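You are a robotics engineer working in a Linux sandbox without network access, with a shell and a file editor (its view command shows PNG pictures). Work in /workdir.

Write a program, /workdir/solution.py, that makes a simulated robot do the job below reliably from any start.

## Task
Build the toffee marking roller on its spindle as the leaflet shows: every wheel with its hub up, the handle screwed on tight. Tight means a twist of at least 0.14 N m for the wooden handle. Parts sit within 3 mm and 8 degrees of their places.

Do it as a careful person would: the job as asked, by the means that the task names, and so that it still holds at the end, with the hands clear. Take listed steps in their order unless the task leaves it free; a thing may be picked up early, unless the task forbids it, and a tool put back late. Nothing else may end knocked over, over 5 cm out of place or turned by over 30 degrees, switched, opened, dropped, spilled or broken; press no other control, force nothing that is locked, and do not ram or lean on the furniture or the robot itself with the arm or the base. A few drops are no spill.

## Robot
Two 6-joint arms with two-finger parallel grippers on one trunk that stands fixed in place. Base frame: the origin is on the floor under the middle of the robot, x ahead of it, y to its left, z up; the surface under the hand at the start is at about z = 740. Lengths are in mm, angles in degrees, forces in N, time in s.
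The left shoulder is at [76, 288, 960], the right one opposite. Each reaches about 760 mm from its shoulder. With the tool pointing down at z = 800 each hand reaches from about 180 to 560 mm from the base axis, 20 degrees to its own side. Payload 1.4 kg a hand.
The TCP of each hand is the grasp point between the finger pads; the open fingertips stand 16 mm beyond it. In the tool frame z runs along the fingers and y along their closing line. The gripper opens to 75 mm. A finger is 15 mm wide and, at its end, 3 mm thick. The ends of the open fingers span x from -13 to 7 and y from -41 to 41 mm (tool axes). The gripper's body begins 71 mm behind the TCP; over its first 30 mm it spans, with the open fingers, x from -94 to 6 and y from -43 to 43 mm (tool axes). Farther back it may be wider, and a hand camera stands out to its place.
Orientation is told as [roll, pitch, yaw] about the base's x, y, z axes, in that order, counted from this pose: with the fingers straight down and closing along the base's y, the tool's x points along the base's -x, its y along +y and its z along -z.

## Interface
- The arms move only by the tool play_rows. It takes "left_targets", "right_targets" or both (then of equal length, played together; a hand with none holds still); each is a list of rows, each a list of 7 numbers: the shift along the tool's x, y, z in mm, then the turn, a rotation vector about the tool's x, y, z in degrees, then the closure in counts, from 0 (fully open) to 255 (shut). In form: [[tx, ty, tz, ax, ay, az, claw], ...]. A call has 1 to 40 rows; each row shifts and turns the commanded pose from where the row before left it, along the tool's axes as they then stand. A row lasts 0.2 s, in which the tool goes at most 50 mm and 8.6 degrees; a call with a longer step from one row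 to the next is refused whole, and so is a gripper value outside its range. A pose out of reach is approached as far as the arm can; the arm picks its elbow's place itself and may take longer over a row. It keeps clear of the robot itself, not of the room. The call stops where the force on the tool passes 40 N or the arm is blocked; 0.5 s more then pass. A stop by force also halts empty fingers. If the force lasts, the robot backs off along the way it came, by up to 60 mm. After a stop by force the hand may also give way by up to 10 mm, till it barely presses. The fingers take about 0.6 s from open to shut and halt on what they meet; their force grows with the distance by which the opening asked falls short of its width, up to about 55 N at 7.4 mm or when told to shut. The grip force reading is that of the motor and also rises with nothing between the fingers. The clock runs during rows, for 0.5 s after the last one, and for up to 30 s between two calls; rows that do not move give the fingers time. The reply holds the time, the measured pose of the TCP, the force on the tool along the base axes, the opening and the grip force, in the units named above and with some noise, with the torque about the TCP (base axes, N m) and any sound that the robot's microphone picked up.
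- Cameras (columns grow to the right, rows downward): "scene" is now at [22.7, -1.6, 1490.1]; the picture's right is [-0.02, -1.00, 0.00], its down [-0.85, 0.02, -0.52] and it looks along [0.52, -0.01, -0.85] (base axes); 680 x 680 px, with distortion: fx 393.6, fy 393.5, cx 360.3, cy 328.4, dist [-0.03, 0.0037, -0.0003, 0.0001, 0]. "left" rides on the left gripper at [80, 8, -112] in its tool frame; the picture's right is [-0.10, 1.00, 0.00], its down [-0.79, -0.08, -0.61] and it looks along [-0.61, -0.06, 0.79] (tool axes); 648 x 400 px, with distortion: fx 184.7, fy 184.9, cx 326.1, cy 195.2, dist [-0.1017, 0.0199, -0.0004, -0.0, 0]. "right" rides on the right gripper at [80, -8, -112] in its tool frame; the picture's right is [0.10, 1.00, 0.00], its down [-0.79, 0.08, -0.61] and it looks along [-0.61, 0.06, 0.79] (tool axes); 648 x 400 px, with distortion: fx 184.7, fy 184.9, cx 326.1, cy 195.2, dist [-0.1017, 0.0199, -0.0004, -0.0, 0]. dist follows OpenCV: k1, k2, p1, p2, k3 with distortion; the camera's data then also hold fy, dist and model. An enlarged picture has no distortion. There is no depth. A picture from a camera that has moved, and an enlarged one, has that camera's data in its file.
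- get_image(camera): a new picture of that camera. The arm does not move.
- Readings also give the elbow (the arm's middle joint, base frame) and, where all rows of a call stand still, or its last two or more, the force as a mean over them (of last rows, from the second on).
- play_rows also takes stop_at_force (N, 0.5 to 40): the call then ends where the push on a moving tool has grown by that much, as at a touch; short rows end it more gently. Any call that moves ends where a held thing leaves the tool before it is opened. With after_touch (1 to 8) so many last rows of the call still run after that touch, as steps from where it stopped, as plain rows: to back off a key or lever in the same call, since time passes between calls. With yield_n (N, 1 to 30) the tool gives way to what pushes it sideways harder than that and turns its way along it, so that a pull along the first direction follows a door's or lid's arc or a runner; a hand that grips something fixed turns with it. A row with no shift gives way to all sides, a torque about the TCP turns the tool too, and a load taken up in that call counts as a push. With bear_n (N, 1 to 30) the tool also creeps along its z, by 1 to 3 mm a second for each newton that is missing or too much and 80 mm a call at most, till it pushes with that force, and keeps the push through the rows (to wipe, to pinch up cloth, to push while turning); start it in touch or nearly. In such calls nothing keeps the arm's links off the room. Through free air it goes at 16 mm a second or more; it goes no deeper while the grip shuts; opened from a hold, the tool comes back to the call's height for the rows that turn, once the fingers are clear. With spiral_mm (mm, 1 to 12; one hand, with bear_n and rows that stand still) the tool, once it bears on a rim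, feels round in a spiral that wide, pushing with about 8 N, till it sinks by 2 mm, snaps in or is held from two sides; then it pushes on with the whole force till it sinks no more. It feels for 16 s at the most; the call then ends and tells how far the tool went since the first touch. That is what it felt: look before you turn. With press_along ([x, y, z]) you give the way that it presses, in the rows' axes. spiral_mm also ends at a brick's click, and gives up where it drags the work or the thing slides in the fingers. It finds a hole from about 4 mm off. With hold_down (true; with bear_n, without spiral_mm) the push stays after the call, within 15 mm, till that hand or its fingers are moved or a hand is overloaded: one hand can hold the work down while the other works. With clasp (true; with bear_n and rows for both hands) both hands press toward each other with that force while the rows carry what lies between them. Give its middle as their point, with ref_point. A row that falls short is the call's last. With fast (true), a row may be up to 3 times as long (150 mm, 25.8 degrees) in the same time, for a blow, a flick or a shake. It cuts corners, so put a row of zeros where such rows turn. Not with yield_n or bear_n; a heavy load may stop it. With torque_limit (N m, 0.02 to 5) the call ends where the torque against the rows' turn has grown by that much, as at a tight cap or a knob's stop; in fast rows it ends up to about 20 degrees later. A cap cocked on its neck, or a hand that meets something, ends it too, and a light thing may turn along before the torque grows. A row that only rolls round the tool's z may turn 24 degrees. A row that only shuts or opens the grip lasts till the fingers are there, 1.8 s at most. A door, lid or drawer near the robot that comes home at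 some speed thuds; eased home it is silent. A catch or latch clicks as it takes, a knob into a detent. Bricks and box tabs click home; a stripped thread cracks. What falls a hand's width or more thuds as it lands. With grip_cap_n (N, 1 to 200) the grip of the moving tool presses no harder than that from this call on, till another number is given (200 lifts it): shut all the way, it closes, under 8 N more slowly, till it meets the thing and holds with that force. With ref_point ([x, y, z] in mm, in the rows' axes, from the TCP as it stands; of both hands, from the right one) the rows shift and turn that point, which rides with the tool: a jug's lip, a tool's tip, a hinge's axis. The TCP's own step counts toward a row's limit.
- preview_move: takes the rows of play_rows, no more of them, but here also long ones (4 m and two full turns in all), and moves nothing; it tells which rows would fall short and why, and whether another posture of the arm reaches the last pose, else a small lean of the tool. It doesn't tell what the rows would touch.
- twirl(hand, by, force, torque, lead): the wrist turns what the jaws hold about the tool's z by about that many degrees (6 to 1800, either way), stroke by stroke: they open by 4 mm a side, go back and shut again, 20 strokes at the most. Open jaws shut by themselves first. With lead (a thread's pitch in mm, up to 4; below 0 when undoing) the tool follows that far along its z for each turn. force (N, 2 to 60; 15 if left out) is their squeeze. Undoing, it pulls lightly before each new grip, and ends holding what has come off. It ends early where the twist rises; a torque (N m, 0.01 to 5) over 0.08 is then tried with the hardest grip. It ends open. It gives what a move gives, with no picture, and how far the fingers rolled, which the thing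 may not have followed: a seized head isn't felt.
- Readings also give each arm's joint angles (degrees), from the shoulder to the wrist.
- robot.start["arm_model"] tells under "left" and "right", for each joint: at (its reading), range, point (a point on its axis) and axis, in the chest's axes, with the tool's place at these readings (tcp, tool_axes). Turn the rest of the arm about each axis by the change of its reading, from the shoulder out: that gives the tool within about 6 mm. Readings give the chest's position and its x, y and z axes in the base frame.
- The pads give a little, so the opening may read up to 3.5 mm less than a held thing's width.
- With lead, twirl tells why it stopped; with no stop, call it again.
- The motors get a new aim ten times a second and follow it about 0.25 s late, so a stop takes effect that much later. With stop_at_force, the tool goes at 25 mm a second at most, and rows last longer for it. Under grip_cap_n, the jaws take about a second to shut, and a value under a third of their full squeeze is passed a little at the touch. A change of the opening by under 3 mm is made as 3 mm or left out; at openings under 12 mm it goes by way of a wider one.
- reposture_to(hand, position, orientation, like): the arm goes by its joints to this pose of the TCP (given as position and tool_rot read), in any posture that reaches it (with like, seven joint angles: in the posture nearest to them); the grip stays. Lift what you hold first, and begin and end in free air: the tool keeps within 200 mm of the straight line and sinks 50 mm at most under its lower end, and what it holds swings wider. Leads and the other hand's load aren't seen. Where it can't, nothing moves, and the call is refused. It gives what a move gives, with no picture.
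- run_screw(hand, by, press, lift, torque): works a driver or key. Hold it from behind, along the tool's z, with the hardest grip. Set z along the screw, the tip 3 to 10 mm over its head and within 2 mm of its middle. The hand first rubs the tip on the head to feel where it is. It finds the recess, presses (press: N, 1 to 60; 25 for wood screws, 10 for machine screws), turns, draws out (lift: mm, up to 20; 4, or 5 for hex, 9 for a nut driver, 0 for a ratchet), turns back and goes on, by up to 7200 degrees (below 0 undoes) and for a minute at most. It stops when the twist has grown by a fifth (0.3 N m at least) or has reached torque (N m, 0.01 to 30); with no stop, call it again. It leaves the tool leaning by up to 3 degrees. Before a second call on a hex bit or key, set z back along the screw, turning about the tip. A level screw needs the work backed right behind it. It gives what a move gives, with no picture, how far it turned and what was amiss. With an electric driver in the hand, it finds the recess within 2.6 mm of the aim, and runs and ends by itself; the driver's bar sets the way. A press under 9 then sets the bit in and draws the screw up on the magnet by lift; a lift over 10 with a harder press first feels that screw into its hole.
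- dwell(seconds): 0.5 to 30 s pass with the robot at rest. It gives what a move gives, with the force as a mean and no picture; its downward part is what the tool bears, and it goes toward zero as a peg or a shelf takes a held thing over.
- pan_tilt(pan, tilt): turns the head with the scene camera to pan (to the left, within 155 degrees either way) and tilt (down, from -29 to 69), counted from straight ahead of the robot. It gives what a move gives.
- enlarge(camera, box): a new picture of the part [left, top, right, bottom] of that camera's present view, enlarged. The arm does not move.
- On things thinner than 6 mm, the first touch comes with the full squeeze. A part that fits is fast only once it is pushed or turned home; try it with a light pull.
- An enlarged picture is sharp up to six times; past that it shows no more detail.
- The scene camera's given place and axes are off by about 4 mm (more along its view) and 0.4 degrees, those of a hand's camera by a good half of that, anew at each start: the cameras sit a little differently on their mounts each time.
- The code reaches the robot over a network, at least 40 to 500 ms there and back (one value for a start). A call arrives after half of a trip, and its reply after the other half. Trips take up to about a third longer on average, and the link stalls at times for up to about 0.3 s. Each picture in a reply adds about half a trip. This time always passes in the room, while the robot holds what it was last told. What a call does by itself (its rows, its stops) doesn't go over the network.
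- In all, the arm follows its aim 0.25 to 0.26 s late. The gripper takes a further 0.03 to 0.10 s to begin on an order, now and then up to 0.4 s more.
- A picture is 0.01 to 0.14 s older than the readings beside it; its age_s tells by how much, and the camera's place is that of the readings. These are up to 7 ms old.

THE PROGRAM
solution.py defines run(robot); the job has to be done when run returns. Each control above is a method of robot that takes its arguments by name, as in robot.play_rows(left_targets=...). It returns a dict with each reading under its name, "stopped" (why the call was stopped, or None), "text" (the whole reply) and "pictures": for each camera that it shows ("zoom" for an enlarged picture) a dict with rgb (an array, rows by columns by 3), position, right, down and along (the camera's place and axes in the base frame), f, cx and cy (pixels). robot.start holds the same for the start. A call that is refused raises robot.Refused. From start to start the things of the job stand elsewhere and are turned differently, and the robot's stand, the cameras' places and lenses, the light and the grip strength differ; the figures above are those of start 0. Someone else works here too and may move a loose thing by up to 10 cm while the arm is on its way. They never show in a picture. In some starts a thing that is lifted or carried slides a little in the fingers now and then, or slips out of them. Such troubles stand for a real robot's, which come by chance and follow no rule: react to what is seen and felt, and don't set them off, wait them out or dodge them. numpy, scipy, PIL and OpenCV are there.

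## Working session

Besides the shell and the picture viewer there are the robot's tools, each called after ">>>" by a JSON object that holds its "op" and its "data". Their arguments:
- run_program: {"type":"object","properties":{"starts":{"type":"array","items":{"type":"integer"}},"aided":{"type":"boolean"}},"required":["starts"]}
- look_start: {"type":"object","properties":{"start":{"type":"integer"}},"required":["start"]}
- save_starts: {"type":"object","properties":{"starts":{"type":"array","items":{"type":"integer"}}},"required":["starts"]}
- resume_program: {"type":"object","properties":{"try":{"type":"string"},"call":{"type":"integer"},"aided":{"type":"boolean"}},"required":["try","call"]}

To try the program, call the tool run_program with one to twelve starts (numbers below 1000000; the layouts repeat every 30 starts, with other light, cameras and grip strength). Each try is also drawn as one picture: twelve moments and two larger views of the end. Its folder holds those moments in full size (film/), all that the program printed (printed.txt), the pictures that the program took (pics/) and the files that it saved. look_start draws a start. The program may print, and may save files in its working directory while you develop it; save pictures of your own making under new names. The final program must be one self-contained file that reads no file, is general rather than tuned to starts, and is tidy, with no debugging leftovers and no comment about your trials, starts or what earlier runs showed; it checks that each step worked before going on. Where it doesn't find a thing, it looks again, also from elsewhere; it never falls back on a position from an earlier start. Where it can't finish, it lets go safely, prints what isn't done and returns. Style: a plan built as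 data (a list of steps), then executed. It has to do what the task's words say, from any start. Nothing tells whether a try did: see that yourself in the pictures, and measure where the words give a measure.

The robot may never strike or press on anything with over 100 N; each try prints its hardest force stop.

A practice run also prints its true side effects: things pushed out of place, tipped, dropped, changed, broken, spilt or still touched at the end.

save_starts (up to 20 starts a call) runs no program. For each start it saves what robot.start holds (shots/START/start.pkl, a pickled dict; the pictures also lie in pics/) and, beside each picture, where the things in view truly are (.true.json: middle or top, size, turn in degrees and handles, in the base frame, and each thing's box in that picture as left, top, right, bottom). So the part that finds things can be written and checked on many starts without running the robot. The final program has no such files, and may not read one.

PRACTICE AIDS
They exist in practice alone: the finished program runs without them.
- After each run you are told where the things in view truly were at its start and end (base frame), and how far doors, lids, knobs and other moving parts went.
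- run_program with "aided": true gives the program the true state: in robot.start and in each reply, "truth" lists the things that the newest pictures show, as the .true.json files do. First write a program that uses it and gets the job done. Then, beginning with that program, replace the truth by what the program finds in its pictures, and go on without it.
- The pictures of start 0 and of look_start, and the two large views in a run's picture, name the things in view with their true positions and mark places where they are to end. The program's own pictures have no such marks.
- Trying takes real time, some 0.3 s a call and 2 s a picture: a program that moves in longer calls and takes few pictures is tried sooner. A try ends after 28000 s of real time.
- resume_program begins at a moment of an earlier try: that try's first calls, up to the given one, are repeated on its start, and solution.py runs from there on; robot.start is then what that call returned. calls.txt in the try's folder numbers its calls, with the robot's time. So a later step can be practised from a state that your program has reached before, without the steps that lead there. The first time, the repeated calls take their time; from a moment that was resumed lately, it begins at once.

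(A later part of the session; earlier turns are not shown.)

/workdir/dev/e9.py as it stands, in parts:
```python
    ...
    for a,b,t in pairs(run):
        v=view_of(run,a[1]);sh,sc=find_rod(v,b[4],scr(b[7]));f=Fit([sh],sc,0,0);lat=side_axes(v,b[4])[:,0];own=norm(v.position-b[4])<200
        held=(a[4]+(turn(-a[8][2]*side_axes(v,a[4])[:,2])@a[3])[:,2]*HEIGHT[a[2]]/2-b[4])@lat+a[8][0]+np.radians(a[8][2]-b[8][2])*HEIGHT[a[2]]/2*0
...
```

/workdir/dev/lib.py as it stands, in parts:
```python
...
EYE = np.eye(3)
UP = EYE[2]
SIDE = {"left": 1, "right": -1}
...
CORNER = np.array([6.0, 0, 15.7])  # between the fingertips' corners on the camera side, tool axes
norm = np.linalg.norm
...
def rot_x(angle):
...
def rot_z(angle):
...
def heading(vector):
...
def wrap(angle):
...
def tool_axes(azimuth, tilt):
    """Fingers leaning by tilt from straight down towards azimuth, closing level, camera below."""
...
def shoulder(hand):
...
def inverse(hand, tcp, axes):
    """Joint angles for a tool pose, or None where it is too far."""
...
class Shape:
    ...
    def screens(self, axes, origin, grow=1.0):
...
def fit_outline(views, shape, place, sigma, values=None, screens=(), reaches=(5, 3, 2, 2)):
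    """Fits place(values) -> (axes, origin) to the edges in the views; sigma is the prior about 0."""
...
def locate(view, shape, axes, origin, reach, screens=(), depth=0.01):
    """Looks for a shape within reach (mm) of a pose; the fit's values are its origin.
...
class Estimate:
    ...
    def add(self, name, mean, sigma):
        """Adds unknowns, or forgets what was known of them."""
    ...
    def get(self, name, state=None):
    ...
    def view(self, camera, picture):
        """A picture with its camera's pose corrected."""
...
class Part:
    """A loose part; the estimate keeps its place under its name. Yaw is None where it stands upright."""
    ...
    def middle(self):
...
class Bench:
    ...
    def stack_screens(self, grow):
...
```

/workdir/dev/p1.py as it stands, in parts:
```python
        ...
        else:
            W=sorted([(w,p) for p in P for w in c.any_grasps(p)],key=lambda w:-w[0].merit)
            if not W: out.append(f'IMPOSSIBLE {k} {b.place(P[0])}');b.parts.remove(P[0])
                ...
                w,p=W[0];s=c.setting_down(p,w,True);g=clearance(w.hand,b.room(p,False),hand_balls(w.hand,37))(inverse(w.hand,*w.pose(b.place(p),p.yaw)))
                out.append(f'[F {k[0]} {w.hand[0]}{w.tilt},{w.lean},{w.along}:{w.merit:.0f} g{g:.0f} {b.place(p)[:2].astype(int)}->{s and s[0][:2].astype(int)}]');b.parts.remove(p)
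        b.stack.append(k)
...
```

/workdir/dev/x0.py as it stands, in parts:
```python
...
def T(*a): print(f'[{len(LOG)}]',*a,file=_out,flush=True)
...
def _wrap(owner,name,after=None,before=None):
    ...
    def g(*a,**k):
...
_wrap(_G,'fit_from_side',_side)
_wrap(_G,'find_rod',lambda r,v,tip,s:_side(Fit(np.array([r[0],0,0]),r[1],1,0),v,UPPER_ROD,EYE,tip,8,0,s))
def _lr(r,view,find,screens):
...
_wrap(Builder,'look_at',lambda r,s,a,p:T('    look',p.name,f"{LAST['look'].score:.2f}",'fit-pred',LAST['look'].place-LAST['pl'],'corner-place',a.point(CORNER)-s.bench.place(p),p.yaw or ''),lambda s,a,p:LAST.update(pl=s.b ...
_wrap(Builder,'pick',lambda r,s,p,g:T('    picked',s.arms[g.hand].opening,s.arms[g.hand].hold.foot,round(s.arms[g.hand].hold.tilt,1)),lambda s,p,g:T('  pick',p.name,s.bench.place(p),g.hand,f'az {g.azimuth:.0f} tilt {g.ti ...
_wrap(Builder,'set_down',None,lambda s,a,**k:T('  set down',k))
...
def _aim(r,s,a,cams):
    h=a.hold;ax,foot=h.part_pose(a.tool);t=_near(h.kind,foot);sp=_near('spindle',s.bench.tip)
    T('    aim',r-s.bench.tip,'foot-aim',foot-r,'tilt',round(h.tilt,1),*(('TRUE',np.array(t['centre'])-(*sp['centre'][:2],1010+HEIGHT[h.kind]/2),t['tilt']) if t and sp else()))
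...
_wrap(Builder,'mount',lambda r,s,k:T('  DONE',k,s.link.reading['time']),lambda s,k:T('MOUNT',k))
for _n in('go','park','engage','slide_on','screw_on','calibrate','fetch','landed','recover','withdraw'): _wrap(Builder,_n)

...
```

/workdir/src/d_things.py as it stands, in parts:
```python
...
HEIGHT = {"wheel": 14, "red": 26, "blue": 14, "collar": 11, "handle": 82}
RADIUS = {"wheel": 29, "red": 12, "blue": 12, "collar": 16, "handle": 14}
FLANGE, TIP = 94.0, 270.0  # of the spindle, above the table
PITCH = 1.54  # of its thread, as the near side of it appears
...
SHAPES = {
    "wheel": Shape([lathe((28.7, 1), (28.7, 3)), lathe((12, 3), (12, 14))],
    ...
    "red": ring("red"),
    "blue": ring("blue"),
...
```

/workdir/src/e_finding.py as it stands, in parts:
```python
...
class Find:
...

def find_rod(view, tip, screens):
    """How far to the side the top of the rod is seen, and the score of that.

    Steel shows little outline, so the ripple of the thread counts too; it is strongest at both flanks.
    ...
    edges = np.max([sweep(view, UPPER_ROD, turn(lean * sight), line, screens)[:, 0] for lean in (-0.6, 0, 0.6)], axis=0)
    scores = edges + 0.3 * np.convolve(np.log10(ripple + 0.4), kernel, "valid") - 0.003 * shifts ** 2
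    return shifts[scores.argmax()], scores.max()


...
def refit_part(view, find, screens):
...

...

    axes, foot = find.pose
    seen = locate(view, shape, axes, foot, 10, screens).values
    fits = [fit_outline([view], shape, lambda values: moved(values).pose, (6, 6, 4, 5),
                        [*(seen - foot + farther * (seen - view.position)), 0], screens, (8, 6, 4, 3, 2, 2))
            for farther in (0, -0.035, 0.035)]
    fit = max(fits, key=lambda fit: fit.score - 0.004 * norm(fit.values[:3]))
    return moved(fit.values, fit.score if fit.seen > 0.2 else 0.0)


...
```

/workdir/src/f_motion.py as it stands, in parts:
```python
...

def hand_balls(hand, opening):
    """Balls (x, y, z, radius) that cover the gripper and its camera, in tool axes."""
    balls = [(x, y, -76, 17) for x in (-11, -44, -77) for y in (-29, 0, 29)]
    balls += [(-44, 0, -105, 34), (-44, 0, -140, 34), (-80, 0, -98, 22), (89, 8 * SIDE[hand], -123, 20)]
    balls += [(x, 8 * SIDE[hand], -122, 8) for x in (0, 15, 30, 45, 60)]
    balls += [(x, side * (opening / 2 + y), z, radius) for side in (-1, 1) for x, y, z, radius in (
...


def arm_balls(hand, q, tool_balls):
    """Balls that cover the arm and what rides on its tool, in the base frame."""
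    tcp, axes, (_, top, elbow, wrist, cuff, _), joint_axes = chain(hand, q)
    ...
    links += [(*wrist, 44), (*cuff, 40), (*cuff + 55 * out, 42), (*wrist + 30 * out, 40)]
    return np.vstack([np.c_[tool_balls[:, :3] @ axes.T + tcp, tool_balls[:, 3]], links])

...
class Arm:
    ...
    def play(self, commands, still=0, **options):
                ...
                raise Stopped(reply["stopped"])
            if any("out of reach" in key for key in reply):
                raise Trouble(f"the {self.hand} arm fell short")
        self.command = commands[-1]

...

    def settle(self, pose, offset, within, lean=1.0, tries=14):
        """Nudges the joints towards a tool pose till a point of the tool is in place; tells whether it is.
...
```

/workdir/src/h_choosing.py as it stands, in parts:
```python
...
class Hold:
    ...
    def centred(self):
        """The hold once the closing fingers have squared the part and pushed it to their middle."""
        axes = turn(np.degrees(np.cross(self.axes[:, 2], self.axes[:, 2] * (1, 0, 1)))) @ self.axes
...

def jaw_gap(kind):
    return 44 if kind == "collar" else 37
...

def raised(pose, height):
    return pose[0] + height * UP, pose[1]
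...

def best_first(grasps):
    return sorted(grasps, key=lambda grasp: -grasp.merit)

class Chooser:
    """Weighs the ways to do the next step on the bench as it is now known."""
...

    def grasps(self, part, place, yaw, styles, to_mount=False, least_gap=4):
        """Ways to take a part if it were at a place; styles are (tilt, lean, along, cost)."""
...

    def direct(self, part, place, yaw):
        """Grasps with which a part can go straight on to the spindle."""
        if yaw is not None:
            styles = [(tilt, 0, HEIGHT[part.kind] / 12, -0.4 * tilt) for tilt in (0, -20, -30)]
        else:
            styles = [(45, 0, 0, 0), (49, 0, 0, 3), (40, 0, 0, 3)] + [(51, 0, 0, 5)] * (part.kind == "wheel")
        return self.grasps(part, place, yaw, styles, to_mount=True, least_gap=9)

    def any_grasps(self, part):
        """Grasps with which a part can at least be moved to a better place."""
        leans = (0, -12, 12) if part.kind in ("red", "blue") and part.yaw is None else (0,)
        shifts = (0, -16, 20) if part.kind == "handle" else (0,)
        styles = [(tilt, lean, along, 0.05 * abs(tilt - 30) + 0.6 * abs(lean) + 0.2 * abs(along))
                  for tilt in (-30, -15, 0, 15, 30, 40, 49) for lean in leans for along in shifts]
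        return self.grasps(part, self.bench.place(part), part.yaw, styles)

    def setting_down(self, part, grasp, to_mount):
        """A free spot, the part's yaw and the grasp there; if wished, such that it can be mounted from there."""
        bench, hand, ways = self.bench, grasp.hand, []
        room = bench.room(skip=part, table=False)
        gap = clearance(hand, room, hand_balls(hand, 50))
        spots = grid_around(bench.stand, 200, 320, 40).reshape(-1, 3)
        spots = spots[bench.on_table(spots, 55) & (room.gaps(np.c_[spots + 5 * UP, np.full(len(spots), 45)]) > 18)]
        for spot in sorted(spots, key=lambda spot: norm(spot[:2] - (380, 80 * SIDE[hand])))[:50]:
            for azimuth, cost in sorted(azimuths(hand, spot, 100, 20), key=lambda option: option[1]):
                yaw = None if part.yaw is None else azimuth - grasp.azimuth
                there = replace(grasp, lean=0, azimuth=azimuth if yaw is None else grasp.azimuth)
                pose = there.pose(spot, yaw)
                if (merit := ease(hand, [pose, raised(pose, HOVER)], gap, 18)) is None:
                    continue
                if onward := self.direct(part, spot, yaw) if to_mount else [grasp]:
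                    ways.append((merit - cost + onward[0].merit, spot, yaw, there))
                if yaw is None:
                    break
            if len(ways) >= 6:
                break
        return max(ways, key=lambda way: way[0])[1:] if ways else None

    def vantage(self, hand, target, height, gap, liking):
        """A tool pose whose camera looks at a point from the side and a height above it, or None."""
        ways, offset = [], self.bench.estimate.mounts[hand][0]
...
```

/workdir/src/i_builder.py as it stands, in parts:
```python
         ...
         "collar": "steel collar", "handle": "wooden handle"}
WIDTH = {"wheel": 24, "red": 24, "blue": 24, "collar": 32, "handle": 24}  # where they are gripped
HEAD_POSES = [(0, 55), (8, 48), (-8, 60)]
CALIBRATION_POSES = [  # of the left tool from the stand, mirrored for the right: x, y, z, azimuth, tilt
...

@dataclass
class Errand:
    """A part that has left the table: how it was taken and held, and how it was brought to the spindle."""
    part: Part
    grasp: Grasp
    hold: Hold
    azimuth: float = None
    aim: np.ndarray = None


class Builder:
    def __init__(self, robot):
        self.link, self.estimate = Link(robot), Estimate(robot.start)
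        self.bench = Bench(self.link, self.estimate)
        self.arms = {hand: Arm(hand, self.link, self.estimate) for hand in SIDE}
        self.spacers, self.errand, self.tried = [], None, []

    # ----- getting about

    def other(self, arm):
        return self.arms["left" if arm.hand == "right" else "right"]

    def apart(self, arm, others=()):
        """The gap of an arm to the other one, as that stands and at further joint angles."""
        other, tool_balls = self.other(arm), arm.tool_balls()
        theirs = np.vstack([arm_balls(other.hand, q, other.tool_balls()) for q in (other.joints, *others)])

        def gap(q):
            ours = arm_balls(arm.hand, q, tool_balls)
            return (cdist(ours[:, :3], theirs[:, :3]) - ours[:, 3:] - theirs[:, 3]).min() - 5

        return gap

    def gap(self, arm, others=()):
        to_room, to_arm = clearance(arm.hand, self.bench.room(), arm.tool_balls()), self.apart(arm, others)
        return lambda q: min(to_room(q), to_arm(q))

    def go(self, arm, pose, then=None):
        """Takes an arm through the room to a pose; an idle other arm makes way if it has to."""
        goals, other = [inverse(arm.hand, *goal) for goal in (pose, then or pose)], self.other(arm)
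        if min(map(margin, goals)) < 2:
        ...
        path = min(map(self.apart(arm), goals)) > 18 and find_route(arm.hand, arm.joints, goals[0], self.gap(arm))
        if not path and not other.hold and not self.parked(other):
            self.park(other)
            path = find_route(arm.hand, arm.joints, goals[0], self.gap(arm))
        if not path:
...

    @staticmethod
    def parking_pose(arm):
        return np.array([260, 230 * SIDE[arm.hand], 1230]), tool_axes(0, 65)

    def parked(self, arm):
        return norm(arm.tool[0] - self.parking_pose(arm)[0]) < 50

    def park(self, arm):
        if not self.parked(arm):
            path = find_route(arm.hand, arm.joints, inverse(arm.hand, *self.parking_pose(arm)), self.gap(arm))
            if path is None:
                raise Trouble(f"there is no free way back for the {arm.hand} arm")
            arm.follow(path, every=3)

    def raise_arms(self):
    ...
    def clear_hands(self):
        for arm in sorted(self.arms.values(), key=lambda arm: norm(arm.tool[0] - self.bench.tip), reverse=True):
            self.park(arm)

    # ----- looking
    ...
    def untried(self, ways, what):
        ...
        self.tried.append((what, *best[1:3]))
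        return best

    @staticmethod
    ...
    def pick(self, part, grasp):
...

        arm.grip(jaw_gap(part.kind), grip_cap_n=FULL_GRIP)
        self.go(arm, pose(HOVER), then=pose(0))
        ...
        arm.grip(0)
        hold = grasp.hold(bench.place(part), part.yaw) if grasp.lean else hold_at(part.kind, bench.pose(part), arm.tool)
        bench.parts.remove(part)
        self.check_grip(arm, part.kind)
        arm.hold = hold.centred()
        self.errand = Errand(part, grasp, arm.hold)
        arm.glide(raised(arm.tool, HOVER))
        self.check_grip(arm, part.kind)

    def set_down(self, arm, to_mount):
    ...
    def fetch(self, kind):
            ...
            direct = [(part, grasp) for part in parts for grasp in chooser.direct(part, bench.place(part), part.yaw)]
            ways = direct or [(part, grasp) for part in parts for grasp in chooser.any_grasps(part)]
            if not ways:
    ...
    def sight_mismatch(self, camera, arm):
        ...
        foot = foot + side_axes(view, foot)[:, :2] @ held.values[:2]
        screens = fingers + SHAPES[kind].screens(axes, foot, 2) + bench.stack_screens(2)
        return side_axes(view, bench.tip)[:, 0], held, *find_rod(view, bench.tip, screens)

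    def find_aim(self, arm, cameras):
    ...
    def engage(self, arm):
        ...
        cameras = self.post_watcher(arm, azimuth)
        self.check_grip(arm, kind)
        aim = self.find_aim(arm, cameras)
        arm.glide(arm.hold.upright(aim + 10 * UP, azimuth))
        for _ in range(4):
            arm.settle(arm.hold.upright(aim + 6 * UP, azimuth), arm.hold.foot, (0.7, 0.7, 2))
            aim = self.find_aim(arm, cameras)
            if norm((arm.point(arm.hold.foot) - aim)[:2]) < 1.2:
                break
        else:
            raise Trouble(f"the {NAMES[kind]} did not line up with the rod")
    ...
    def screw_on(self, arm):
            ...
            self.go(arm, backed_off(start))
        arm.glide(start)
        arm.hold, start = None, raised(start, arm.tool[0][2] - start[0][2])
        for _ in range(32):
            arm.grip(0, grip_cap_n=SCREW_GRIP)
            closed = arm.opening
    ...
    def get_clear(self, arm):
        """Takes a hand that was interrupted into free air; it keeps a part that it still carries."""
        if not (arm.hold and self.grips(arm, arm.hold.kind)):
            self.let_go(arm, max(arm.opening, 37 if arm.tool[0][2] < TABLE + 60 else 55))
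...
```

```bash
cd /workdir/src; python3 - <<'E'
import re
def sub(f,a,b,n=1):
    s=open(f).read();assert s.count(a)==n,(f,a,s.count(a));open(f,'w').write(s.replace(a,b))

# --- motion
sub('f_motion.py','''def hand_balls(hand, opening):
    """Balls (x, y, z, radius) that cover the gripper and its camera, in tool axes."""
    balls = [(x, y, -76, 17) for x in (-11, -44, -77) for y in (-29, 0, 29)]
    balls += [(-44, 0, -105, 34), (-44, 0, -140, 34), (-80, 0, -98, 22), (89, 8 * SIDE[hand], -123, 20)]
''','''def camera_ball(hand):
    return 89, 8 * SIDE[hand], -123, 20


def hand_balls(hand, opening):
    """Balls (x, y, z, radius) that cover the gripper and its camera, in tool axes."""
    balls = [(x, y, -76, 17) for x in (-11, -44, -77) for y in (-29, 0, 29)]
    balls += [(-44, 0, -105, 34), (-44, 0, -140, 34), (-80, 0, -98, 22), camera_ball(hand)]
''')
sub('f_motion.py','''def arm_balls(hand, q, tool_balls):
    """Balls that cover the arm and what rides on its tool, in the base frame."""''','''def arm_balls(hand, q, tool_balls, padding=0):
    """Balls that cover the arm, padded if wished, and what rides on its tool, in the base frame."""''')
sub('f_motion.py','''tool_balls[:, 3]], links])''','''tool_balls[:, 3]], np.add(links, (0, 0, 0, padding))])''')
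sub('f_motion.py','''            if any("out of reach" in key for key in reply):
                raise Trouble(f"the {self.hand} arm fell short")
''','''            if len(commands) > 1 and any("out of reach" in key for key in reply):
                raise Trouble(f"the {self.hand} arm fell short")
''')
sub('f_motion.py','''    def settle(self, pose, offset, within, lean=1.0, tries=14):''','''    def settle(self, pose, offset, within, lean=1.0, tries=14):''')

# --- finding
sub('e_finding.py','''    seen = locate(view, shape, axes, foot, 10, screens).values
    fits = [fit_outline([view], shape, lambda values: moved(values).pose, (6, 6, 4, 5),
                        [*(seen - foot + farther * (seen - view.position)), 0], screens, (8, 6, 4, 3, 2, 2))
            for farther in (0, -0.035, 0.035)]
''','''    spots = [locate(view, shape, axes, foot, reach, screens).values for reach in (9, 18)]
    fits = [fit_outline([view], shape, lambda values: moved(values).pose, (6, 6, 4, 5),
                        [*(spot - foot + farther * (spot - view.position)), 0], screens, (8, 6, 4, 3, 2, 2))
            for spot in spots for farther in (0, -0.035, 0.035)]
''')
sub('e_finding.py','''def find_rod(view, tip, screens):
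    """How far to the side the top of the rod is seen, and the score of that.
''','''def find_rod(view, tip, doubt, screens):
    """How far to the side of a guess, which may be off by doubt, the top of the rod is seen; and the score of that.
''')
sub('e_finding.py','''"valid") - 0.003 * shifts ** 2''','''"valid") - 0.1 * (shifts / doubt) ** 2''')

# --- choosing
s=open('h_choosing.py').read()
a=s.index('def jaw_gap(kind)');b=s.index('def raised(')
s=s[:a]+'''@dataclass
class Grasp:
    """A way to take a resting part, shifted along the azimuth; for a lying part both count from its yaw."""
    hand: str
    kind: str
    azimuth: float
    tilt: float
    lean: float = 0.0
    along: float = 0.0
    merit: float = 0.0

    @property
    def jaw_gap(self):
        return WIDTH[self.kind] + 13 + abs(self.lean) / 6

    @property
    def pinch(self):
        """The point between the fingertips that comes down at the part's place, in tool axes."""
        return np.array([np.clip(self.tilt / 7, -6, 6), 0, CORNER[2]])

    def pose(self, place, yaw):
        """The tool's pose as low as it goes: fingertips and camera just clear the table and a wheel's disc."""
        axes = rot_z(self.azimuth + (yaw or 0)) @ rot_x(self.lean) @ tool_axes(0, self.tilt)
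        tips = np.array([(x, side * self.jaw_gap / 2, CORNER[2]) for x in (-6, 6) for side in (-1, 1)])
        *camera, radius = camera_ball(self.hand)
        height = max((5.5 if self.kind == "wheel" else 2) - ((tips - self.pinch) @ axes[2]).min(),
                     radius + 3 - (camera - self.pinch) @ axes[2])
        return place + rot_z(self.azimuth if yaw is None else yaw) @ (self.along, 0, height) - axes @ self.pinch, axes

    def hold(self, place, yaw):
        return hold_at(self.kind, resting_pose(self.kind, place, yaw), self.pose(place, yaw))

    def overlap(self, yaw):
        """How far below the part's top the higher fingertip meets it."""
        tcp, axes = self.pose(np.zeros(3), yaw)
        top = HEIGHT[self.kind] if yaw is None else 14
        return top - (tcp + axes @ self.pinch)[2] - abs(axes[2, 1]) * self.jaw_gap / 3


'''+s[b:]
a=s.index('def best_first(');b=s.index('class Chooser')
s=s[:a]+'''def climb(merit, low, high, count=4):
    """Local bests of a function within bounds, by a random search."""
    random = np.random.default_rng(0)
    seeds = sorted(((merit(values), tuple(values)) for values in random.uniform(low, high, (3000, len(low)))))
    for best, values in seeds[-count:]:
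        for step in random.normal(size=(300, len(low))) * random.uniform(0.005, 0.06, (300, 1)):
            trial = np.clip(values + step * np.subtract(high, low), low, high)
            best, values = max((best, values), (merit(trial), tuple(trial)))
        yield best, values


'''+s[b:]
a=s.index('    def grasps(self');b=s.index('    def setting_down')
s=s[:a]+'''    def direct(self, part, place, yaw):
        """Grasps with which a part could go from a place straight on to the spindle, the best first."""
        if yaw is not None:
            styles = [(tilt, HEIGHT[part.kind] / 12, -0.4 * tilt) for tilt in (0, -20, -30)]
        else:
            styles = [(45, 0, 0), (49, 0, 3), (40, 0, 3)] + [(51, 0, 5)] * (part.kind == "wheel")
        ways, room = [], self.bench.room(skip=part, table=False)
        for hand in SIDE:
            gap = clearance(hand, room, hand_balls(hand, WIDTH[part.kind] + 13))
            headings = azimuths(hand, place, 120, 8) if yaw is None else [(0, 0), (180, 0)]
            crossing = 0.03 * max(0, -SIDE[hand] * place[1] - 100)
            for (tilt, along, cost), (azimuth, turn_cost) in itertools.product(styles, headings):
                grasp = Grasp(hand, part.kind, azimuth, tilt, along=along)
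                pose, later = grasp.pose(place, yaw), self.mounting_merit(hand, grasp.hold(place, yaw))
                if later is not None and (merit := ease(hand, [pose, raised(pose, HOVER)], gap, 9)) is not None:
                    ways.append(replace(grasp, merit=merit + later - cost - turn_cost - crossing))
        return sorted(ways, key=lambda grasp: -grasp.merit)

    def any_grasps(self, part, hand):
        """Grasps with which a hand can at least move a part to a better place."""
        place, yaw, room = self.bench.place(part), part.yaw, self.bench.room(skip=part, table=False)
        natural = heading(place - shoulder(hand))
        shifts = (-16, 20) if part.kind == "handle" else (-4, 0)

        def grasp_of(values):
            azimuth = natural + values[0]
            return Grasp(hand, part.kind, azimuth if yaw is None else 180 * (abs(wrap(azimuth - yaw)) > 90), *values[1:])

        def gap_of(grasp):
            return clearance(hand, room, hand_balls(hand, grasp.jaw_gap))

        def merit(values):
            grasp = grasp_of(values)
            comfort = ease(hand, [grasp.pose(place, yaw)], lambda q: 3 * np.logaddexp(0, gap_of(grasp)(q) / 3), 0)
            cost = np.dot((0.03, 0.05, 0.4, 0.3), np.abs(np.subtract(values, (0, 30, 0, 0))))
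            return -999 if comfort is None else comfort - cost - 3 * max(0, 5 - grasp.overlap(yaw))

        for best, values in climb(merit, (-120, -35, -40, shifts[0]), (120, 62, 40, shifts[1])):
            grasp = replace(grasp_of(values), merit=best)
            poses = [raised(grasp.pose(place, yaw), height) for height in (0, HOVER)]
            if grasp.overlap(yaw) > 2 and ease(hand, poses, gap_of(grasp), 2) is not None:
                yield grasp

'''+s[b:]
s=s.replace("there = replace(grasp, lean=0, azimuth=azimuth if yaw is None else grasp.azimuth)","there = replace(grasp, azimuth=azimuth if yaw is None else grasp.azimuth)")
s=s.replace('''        """The hold once the closing fingers have squared the part and pushed it to their middle."""''','''        """The hold once the closing fingers have squared the part and pushed it to their middle."""''')
open('h_choosing.py','w').write(s)
sub('d_things.py','FLANGE, TIP = 94.0','WIDTH = {"wheel": 24, "red": 24, "blue": 24, "collar": 32, "handle": 24}  # where they are gripped\nFLANGE, TIP = 94.0')

# --- builder
f='i_builder.py'
sub(f,'''WIDTH = {"wheel": 24, "red": 24, "blue": 24, "collar": 32, "handle": 24}  # where they are gripped\n''','')
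sub(f,'''arm_balls(other.hand, q, other.tool_balls()) for q''','''arm_balls(other.hand, q, other.tool_balls(), 20) for q''')
sub(f,'''ours = arm_balls(arm.hand, q, tool_balls)\n''','''ours = arm_balls(arm.hand, q, tool_balls, 20)\n''')
sub(f,'''        if not self.parked(arm):
            path = find_route(arm.hand, arm.joints, inverse(arm.hand, *self.parking_pose(arm)), self.gap(arm))
            if path is None:
                raise Trouble(f"there is no free way back for the {arm.hand} arm")
            arm.follow(path, every=3)
''','''        """Takes an arm up and out of the head's view, if need be by a narrow way; tells whether it is there."""
        goal, gap = inverse(arm.hand, *self.parking_pose(arm)), self.gap(arm)
        for wanted in (22, min(8, gap(arm.joints) - 3)):
            if not self.parked(arm) and (path := find_route(arm.hand, arm.joints, goal, gap, wanted)):
                arm.follow(path, every=3)
        return self.parked(arm)
''')
sub(f,'''        for arm in sorted(self.arms.values(), key=lambda arm: norm(arm.tool[0] - self.bench.tip), reverse=True):
            self.park(arm)
''','''        nearer, farther = sorted(self.arms.values(), key=lambda arm: norm(arm.tool[0] - self.bench.tip))
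        self.park(farther)
        if not (self.park(nearer) and self.park(farther)):
            raise Trouble("there is no free way back for the arms")
''')
sub(f,'''        if not path and not other.hold and not self.parked(other):
            self.park(other)
            path = find_route''','''        if not path and not other.hold and not self.parked(other) and self.park(other):
            path = find_route''')
sub(f,'''    @staticmethod
    def grips(arm, kind):
        return abs(arm.opening - WIDTH[kind]) < 5.5

    def check_grip(self, arm, kind):
        if not self.grips(arm, kind):
            raise Trouble(f"the {NAMES[kind]} is not in the fingers")
''','''    def grips(self, arm):
        """Whether the fingers stand as far apart as they should around the part that is on its way."""
        return bool(arm.hold) and abs(arm.opening - WIDTH[arm.hold.kind]) < 5.5 + abs(self.errand.grasp.lean) / 5

    def check_grip(self, arm):
        if not self.grips(arm):
            raise Trouble(f"the {NAMES[self.errand.part.kind]} is not in the fingers")
''')
sub(f,"arm.grip(jaw_gap(part.kind), grip_cap_n=FULL_GRIP)","arm.grip(grasp.jaw_gap, grip_cap_n=FULL_GRIP)")
sub(f,'''        hold = grasp.hold(bench.place(part), part.yaw) if grasp.lean else hold_at(part.kind, bench.pose(part), arm.tool)
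        bench.parts.remove(part)
        self.check_grip(arm, part.kind)
        arm.hold = hold.centred()
        self.errand = Errand(part, grasp, arm.hold)
        arm.glide(raised(arm.tool, HOVER))
        self.check_grip(arm, part.kind)
''','''        arm.hold = hold_at(part.kind, bench.pose(part), arm.tool).centred()
        self.errand = Errand(part, grasp, arm.hold)
        bench.parts.remove(part)
        self.check_grip(arm)
        arm.glide(raised(arm.tool, HOVER))
        self.check_grip(arm)
''')
sub(f,"self.check_grip(arm, kind)","self.check_grip(arm)",2)
sub(f,"if not (arm.hold and self.grips(arm, arm.hold.kind)):","if not self.grips(arm):")
sub(f,"ways = direct or [(part, grasp) for part in parts for grasp in chooser.any_grasps(part)]","ways = direct or [(part, grasp) for part in parts for hand in SIDE for grasp in chooser.any_grasps(part, hand)]")
sub(f,'''        screens = fingers + SHAPES[kind].screens(axes, foot, 2) + bench.stack_screens(2)
        return side_axes(view, bench.tip)[:, 0], held, *find_rod(view, bench.tip, screens)
''','''        screens, frame = fingers + SHAPES[kind].screens(axes, foot, 2), side_axes(view, bench.tip)
        shift, doubt = np.zeros(2), 6.0
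        if kind == "handle":
            seat = bench.stand + (bench.seat - HEIGHT["collar"]) * UP
            collar = fit_from_side(view, SHAPES["collar"], EYE, seat, 9, 7, screens)
            shift, doubt = (collar.values[:2], 1.5) if collar.score > 0.4 else (shift, doubt)
        rest, score = find_rod(view, bench.tip + frame[:, :2] @ shift, doubt, screens + bench.stack_screens(2))
        return frame[:, 0], held, shift[0] + rest, score
''')
sub(f,'''        for _ in range(4):
            arm.settle(arm.hold.upright(aim + 6 * UP, azimuth), arm.hold.foot, (0.7, 0.7, 2))
            aim = self.find_aim(arm, cameras)
            if norm((arm.point(arm.hold.foot) - aim)[:2]) < 1.2:
                break
''','''        allowance = np.zeros(3)  # for how the arm gives when its strain is taken off
        for tolerance in (1.1, 1.2, 1.3, 1.4, 1.5):
            arm.settle(arm.hold.upright(aim + allowance + 6 * UP, azimuth), arm.hold.foot, (0.7, 0.7, 2))
            allowance = (0.6 * (aim + allowance - arm.point(arm.hold.foot)) * (1, 1, 0)).clip(-1, 1)
            aim = self.find_aim(arm, cameras)
            if norm((arm.point(arm.hold.foot) - aim)[:2]) < tolerance:
                break
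''')
sub(f,'''        arm.glide(start)
        arm.hold, start = None''','''        arm.glide(start)
        if arm.hold and arm.point(hold.foot)[2] > aim[2] - 3.5:
            raise Trouble("the handle did not go onto the rod")
        arm.hold, start = None''')
E
cd ../dev; sed -i 's/lambda r,v,tip,s:_side/lambda r,v,tip,d,s:_side/' x0.py; sed -i 's/find_rod(v,b\[4\],scr/find_rod(v,b[4],6,scr/' e9.py
sed -i "s/for w in c.any_grasps(p)\]/for h in SIDE for w in c.any_grasps(p,h)]/; s/{w.tilt},{w.lean},{w.along}/{w.azimuth:.0f},{w.tilt:.0f},{w.lean:.0f},{w.along:.0f} ov{w.overlap(p.yaw):.0f}/" p1.py
python3 - <<'E'
s=open('/workdir/dev/p1.py').read()
s=s.replace("    return b\n","    if i==28: p=Part('blue x','blue',None);e.add(p.name,[610,-60],[1,1]);b.parts.append(p)\n    return b\n",1)
open('/workdir/dev/p1.py','w').write(s)
s=open('/workdir/dev/x0.py').read()
s=s.replace("tilt {g.tilt} lean {g.lean}","tilt {g.tilt:.0f} lean {g.lean:.0f}")
s=s.replace("for _n in('go'","_wrap(Arm,'grip',None,lambda a,o,**k:k.get('grip_cap_n')==SCREW_GRIP and 'sc' not in LAST and(LAST.update(sc=1),T('    handle depth',a.point(LAST['h'].foot)[2]-1010)))\nfor _n in('go'")
s=s.replace("    h=a.hold;ax","    h=LAST['h']=a.hold;ax")
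open('/workdir/dev/x0.py','w').write(s)
E
python3 mk.py x0.py; (python3 p1.py $(seq 0 14) > /tmp/a.txt & python3 p1.py $(seq 15 29) > /tmp/b.txt; wait); cat /tmp/a.txt /tmp/b.txt
```

```text
0 [530 -50] 2s
1 [530 -50] [F h r0,53,6,-16 ov5:7 g17 [607 -78]->[370 -90]] 3s
2 [530 -50] [F h r0,30,0,0 ov11:22 g46 [ 516 -176]->[370 -90]] 3s
3 [480   0] h:r-20:23 2s
4 [530 -50] h:r-20:31 2s
5 [430   0] 3s
6 [530 -50] 2s
7 [530 -50] [F r r-9,15,22,-1 ov10:10 g27 [608 -81]->[370 -90]] 4s
8 [480  50] [F b l-20,17,-10,-0 ov5:7 g13 [556  47]->[320  90]] 5s
9 [380   0] b:r49:25 [F h r0,30,-0,0 ov11:22 g124 [ 559 -262]->[ 420 -120]] 4s
10 [480   0] 3s
11 [430   0] h:r-30:29 3s
12 [530 -50] none 2s
13 [480  50] [F h r180,30,-0,0 ov11:22 g78 [ 576 -147]->[360 -70]] 4s
14 [380   0] [F h r180,-28,8,-0 ov6:14 g30 [488 -26]->[ 380 -160]] 5s
15 [480   0] h:l-20:21 3s
16 [580   0] [F h r180,30,-0,0 ov11:22 g103 [ 421 -278]->[420 -80]] 3s
17 [530 -50] c:r45:32 h:r-20:26 2s
18 [ 580 -100] [F r l-72,58,9,-0 ov5:16 g36 [664 -24]->[ 460 -140]] [F r l-49,57,33,-4 ov5:3 g37 [753  38]->[460  60]] [F w l21,31,0,0 ov8:21 g30 [565 249]->[420  60]] [F h r180,33,4,-0 ov9:20 g30 [ 678 -230]->[420 -60]] 7s
19 [430  50] 3s
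20 [480   0] [F h r180,30,-0,0 ov11:22 g75 [ 389 -357]->[360 -80]] 4s
21 [430   0] h:r-20:21 3s
22 [380   0] r:r45:25 [F h r180,30,-0,0 ov11:22 g46 [ 309 -111]->[ 340 -120]] 5s
23 [530 -50] b:r45:30 2s
24 [430  50] [F h r0,23,8,-0 ov7:18 g30 [597 -74]->[390 -70]] 4s
25 [530 -50] c:r45:31 [F h r180,30,-0,0 ov11:22 g115 [ 414 -263]->[370 -90]] 4s
26 [480   0] [F b l-25,25,-9,-0 ov6:12 g19 [576   4]->[360  80]] 5s
27 [480  50] h:l-20:24 3s
28 [530 -50] [F b r9,25,12,-0 ov4:-4 g6 [610 -60]->[370 -50]] 4s
29 [530 -50] b:r45:27 [F h r180,30,-0,0 ov11:22 g124 [ 428 -405]->[370 -90]] 3s
```

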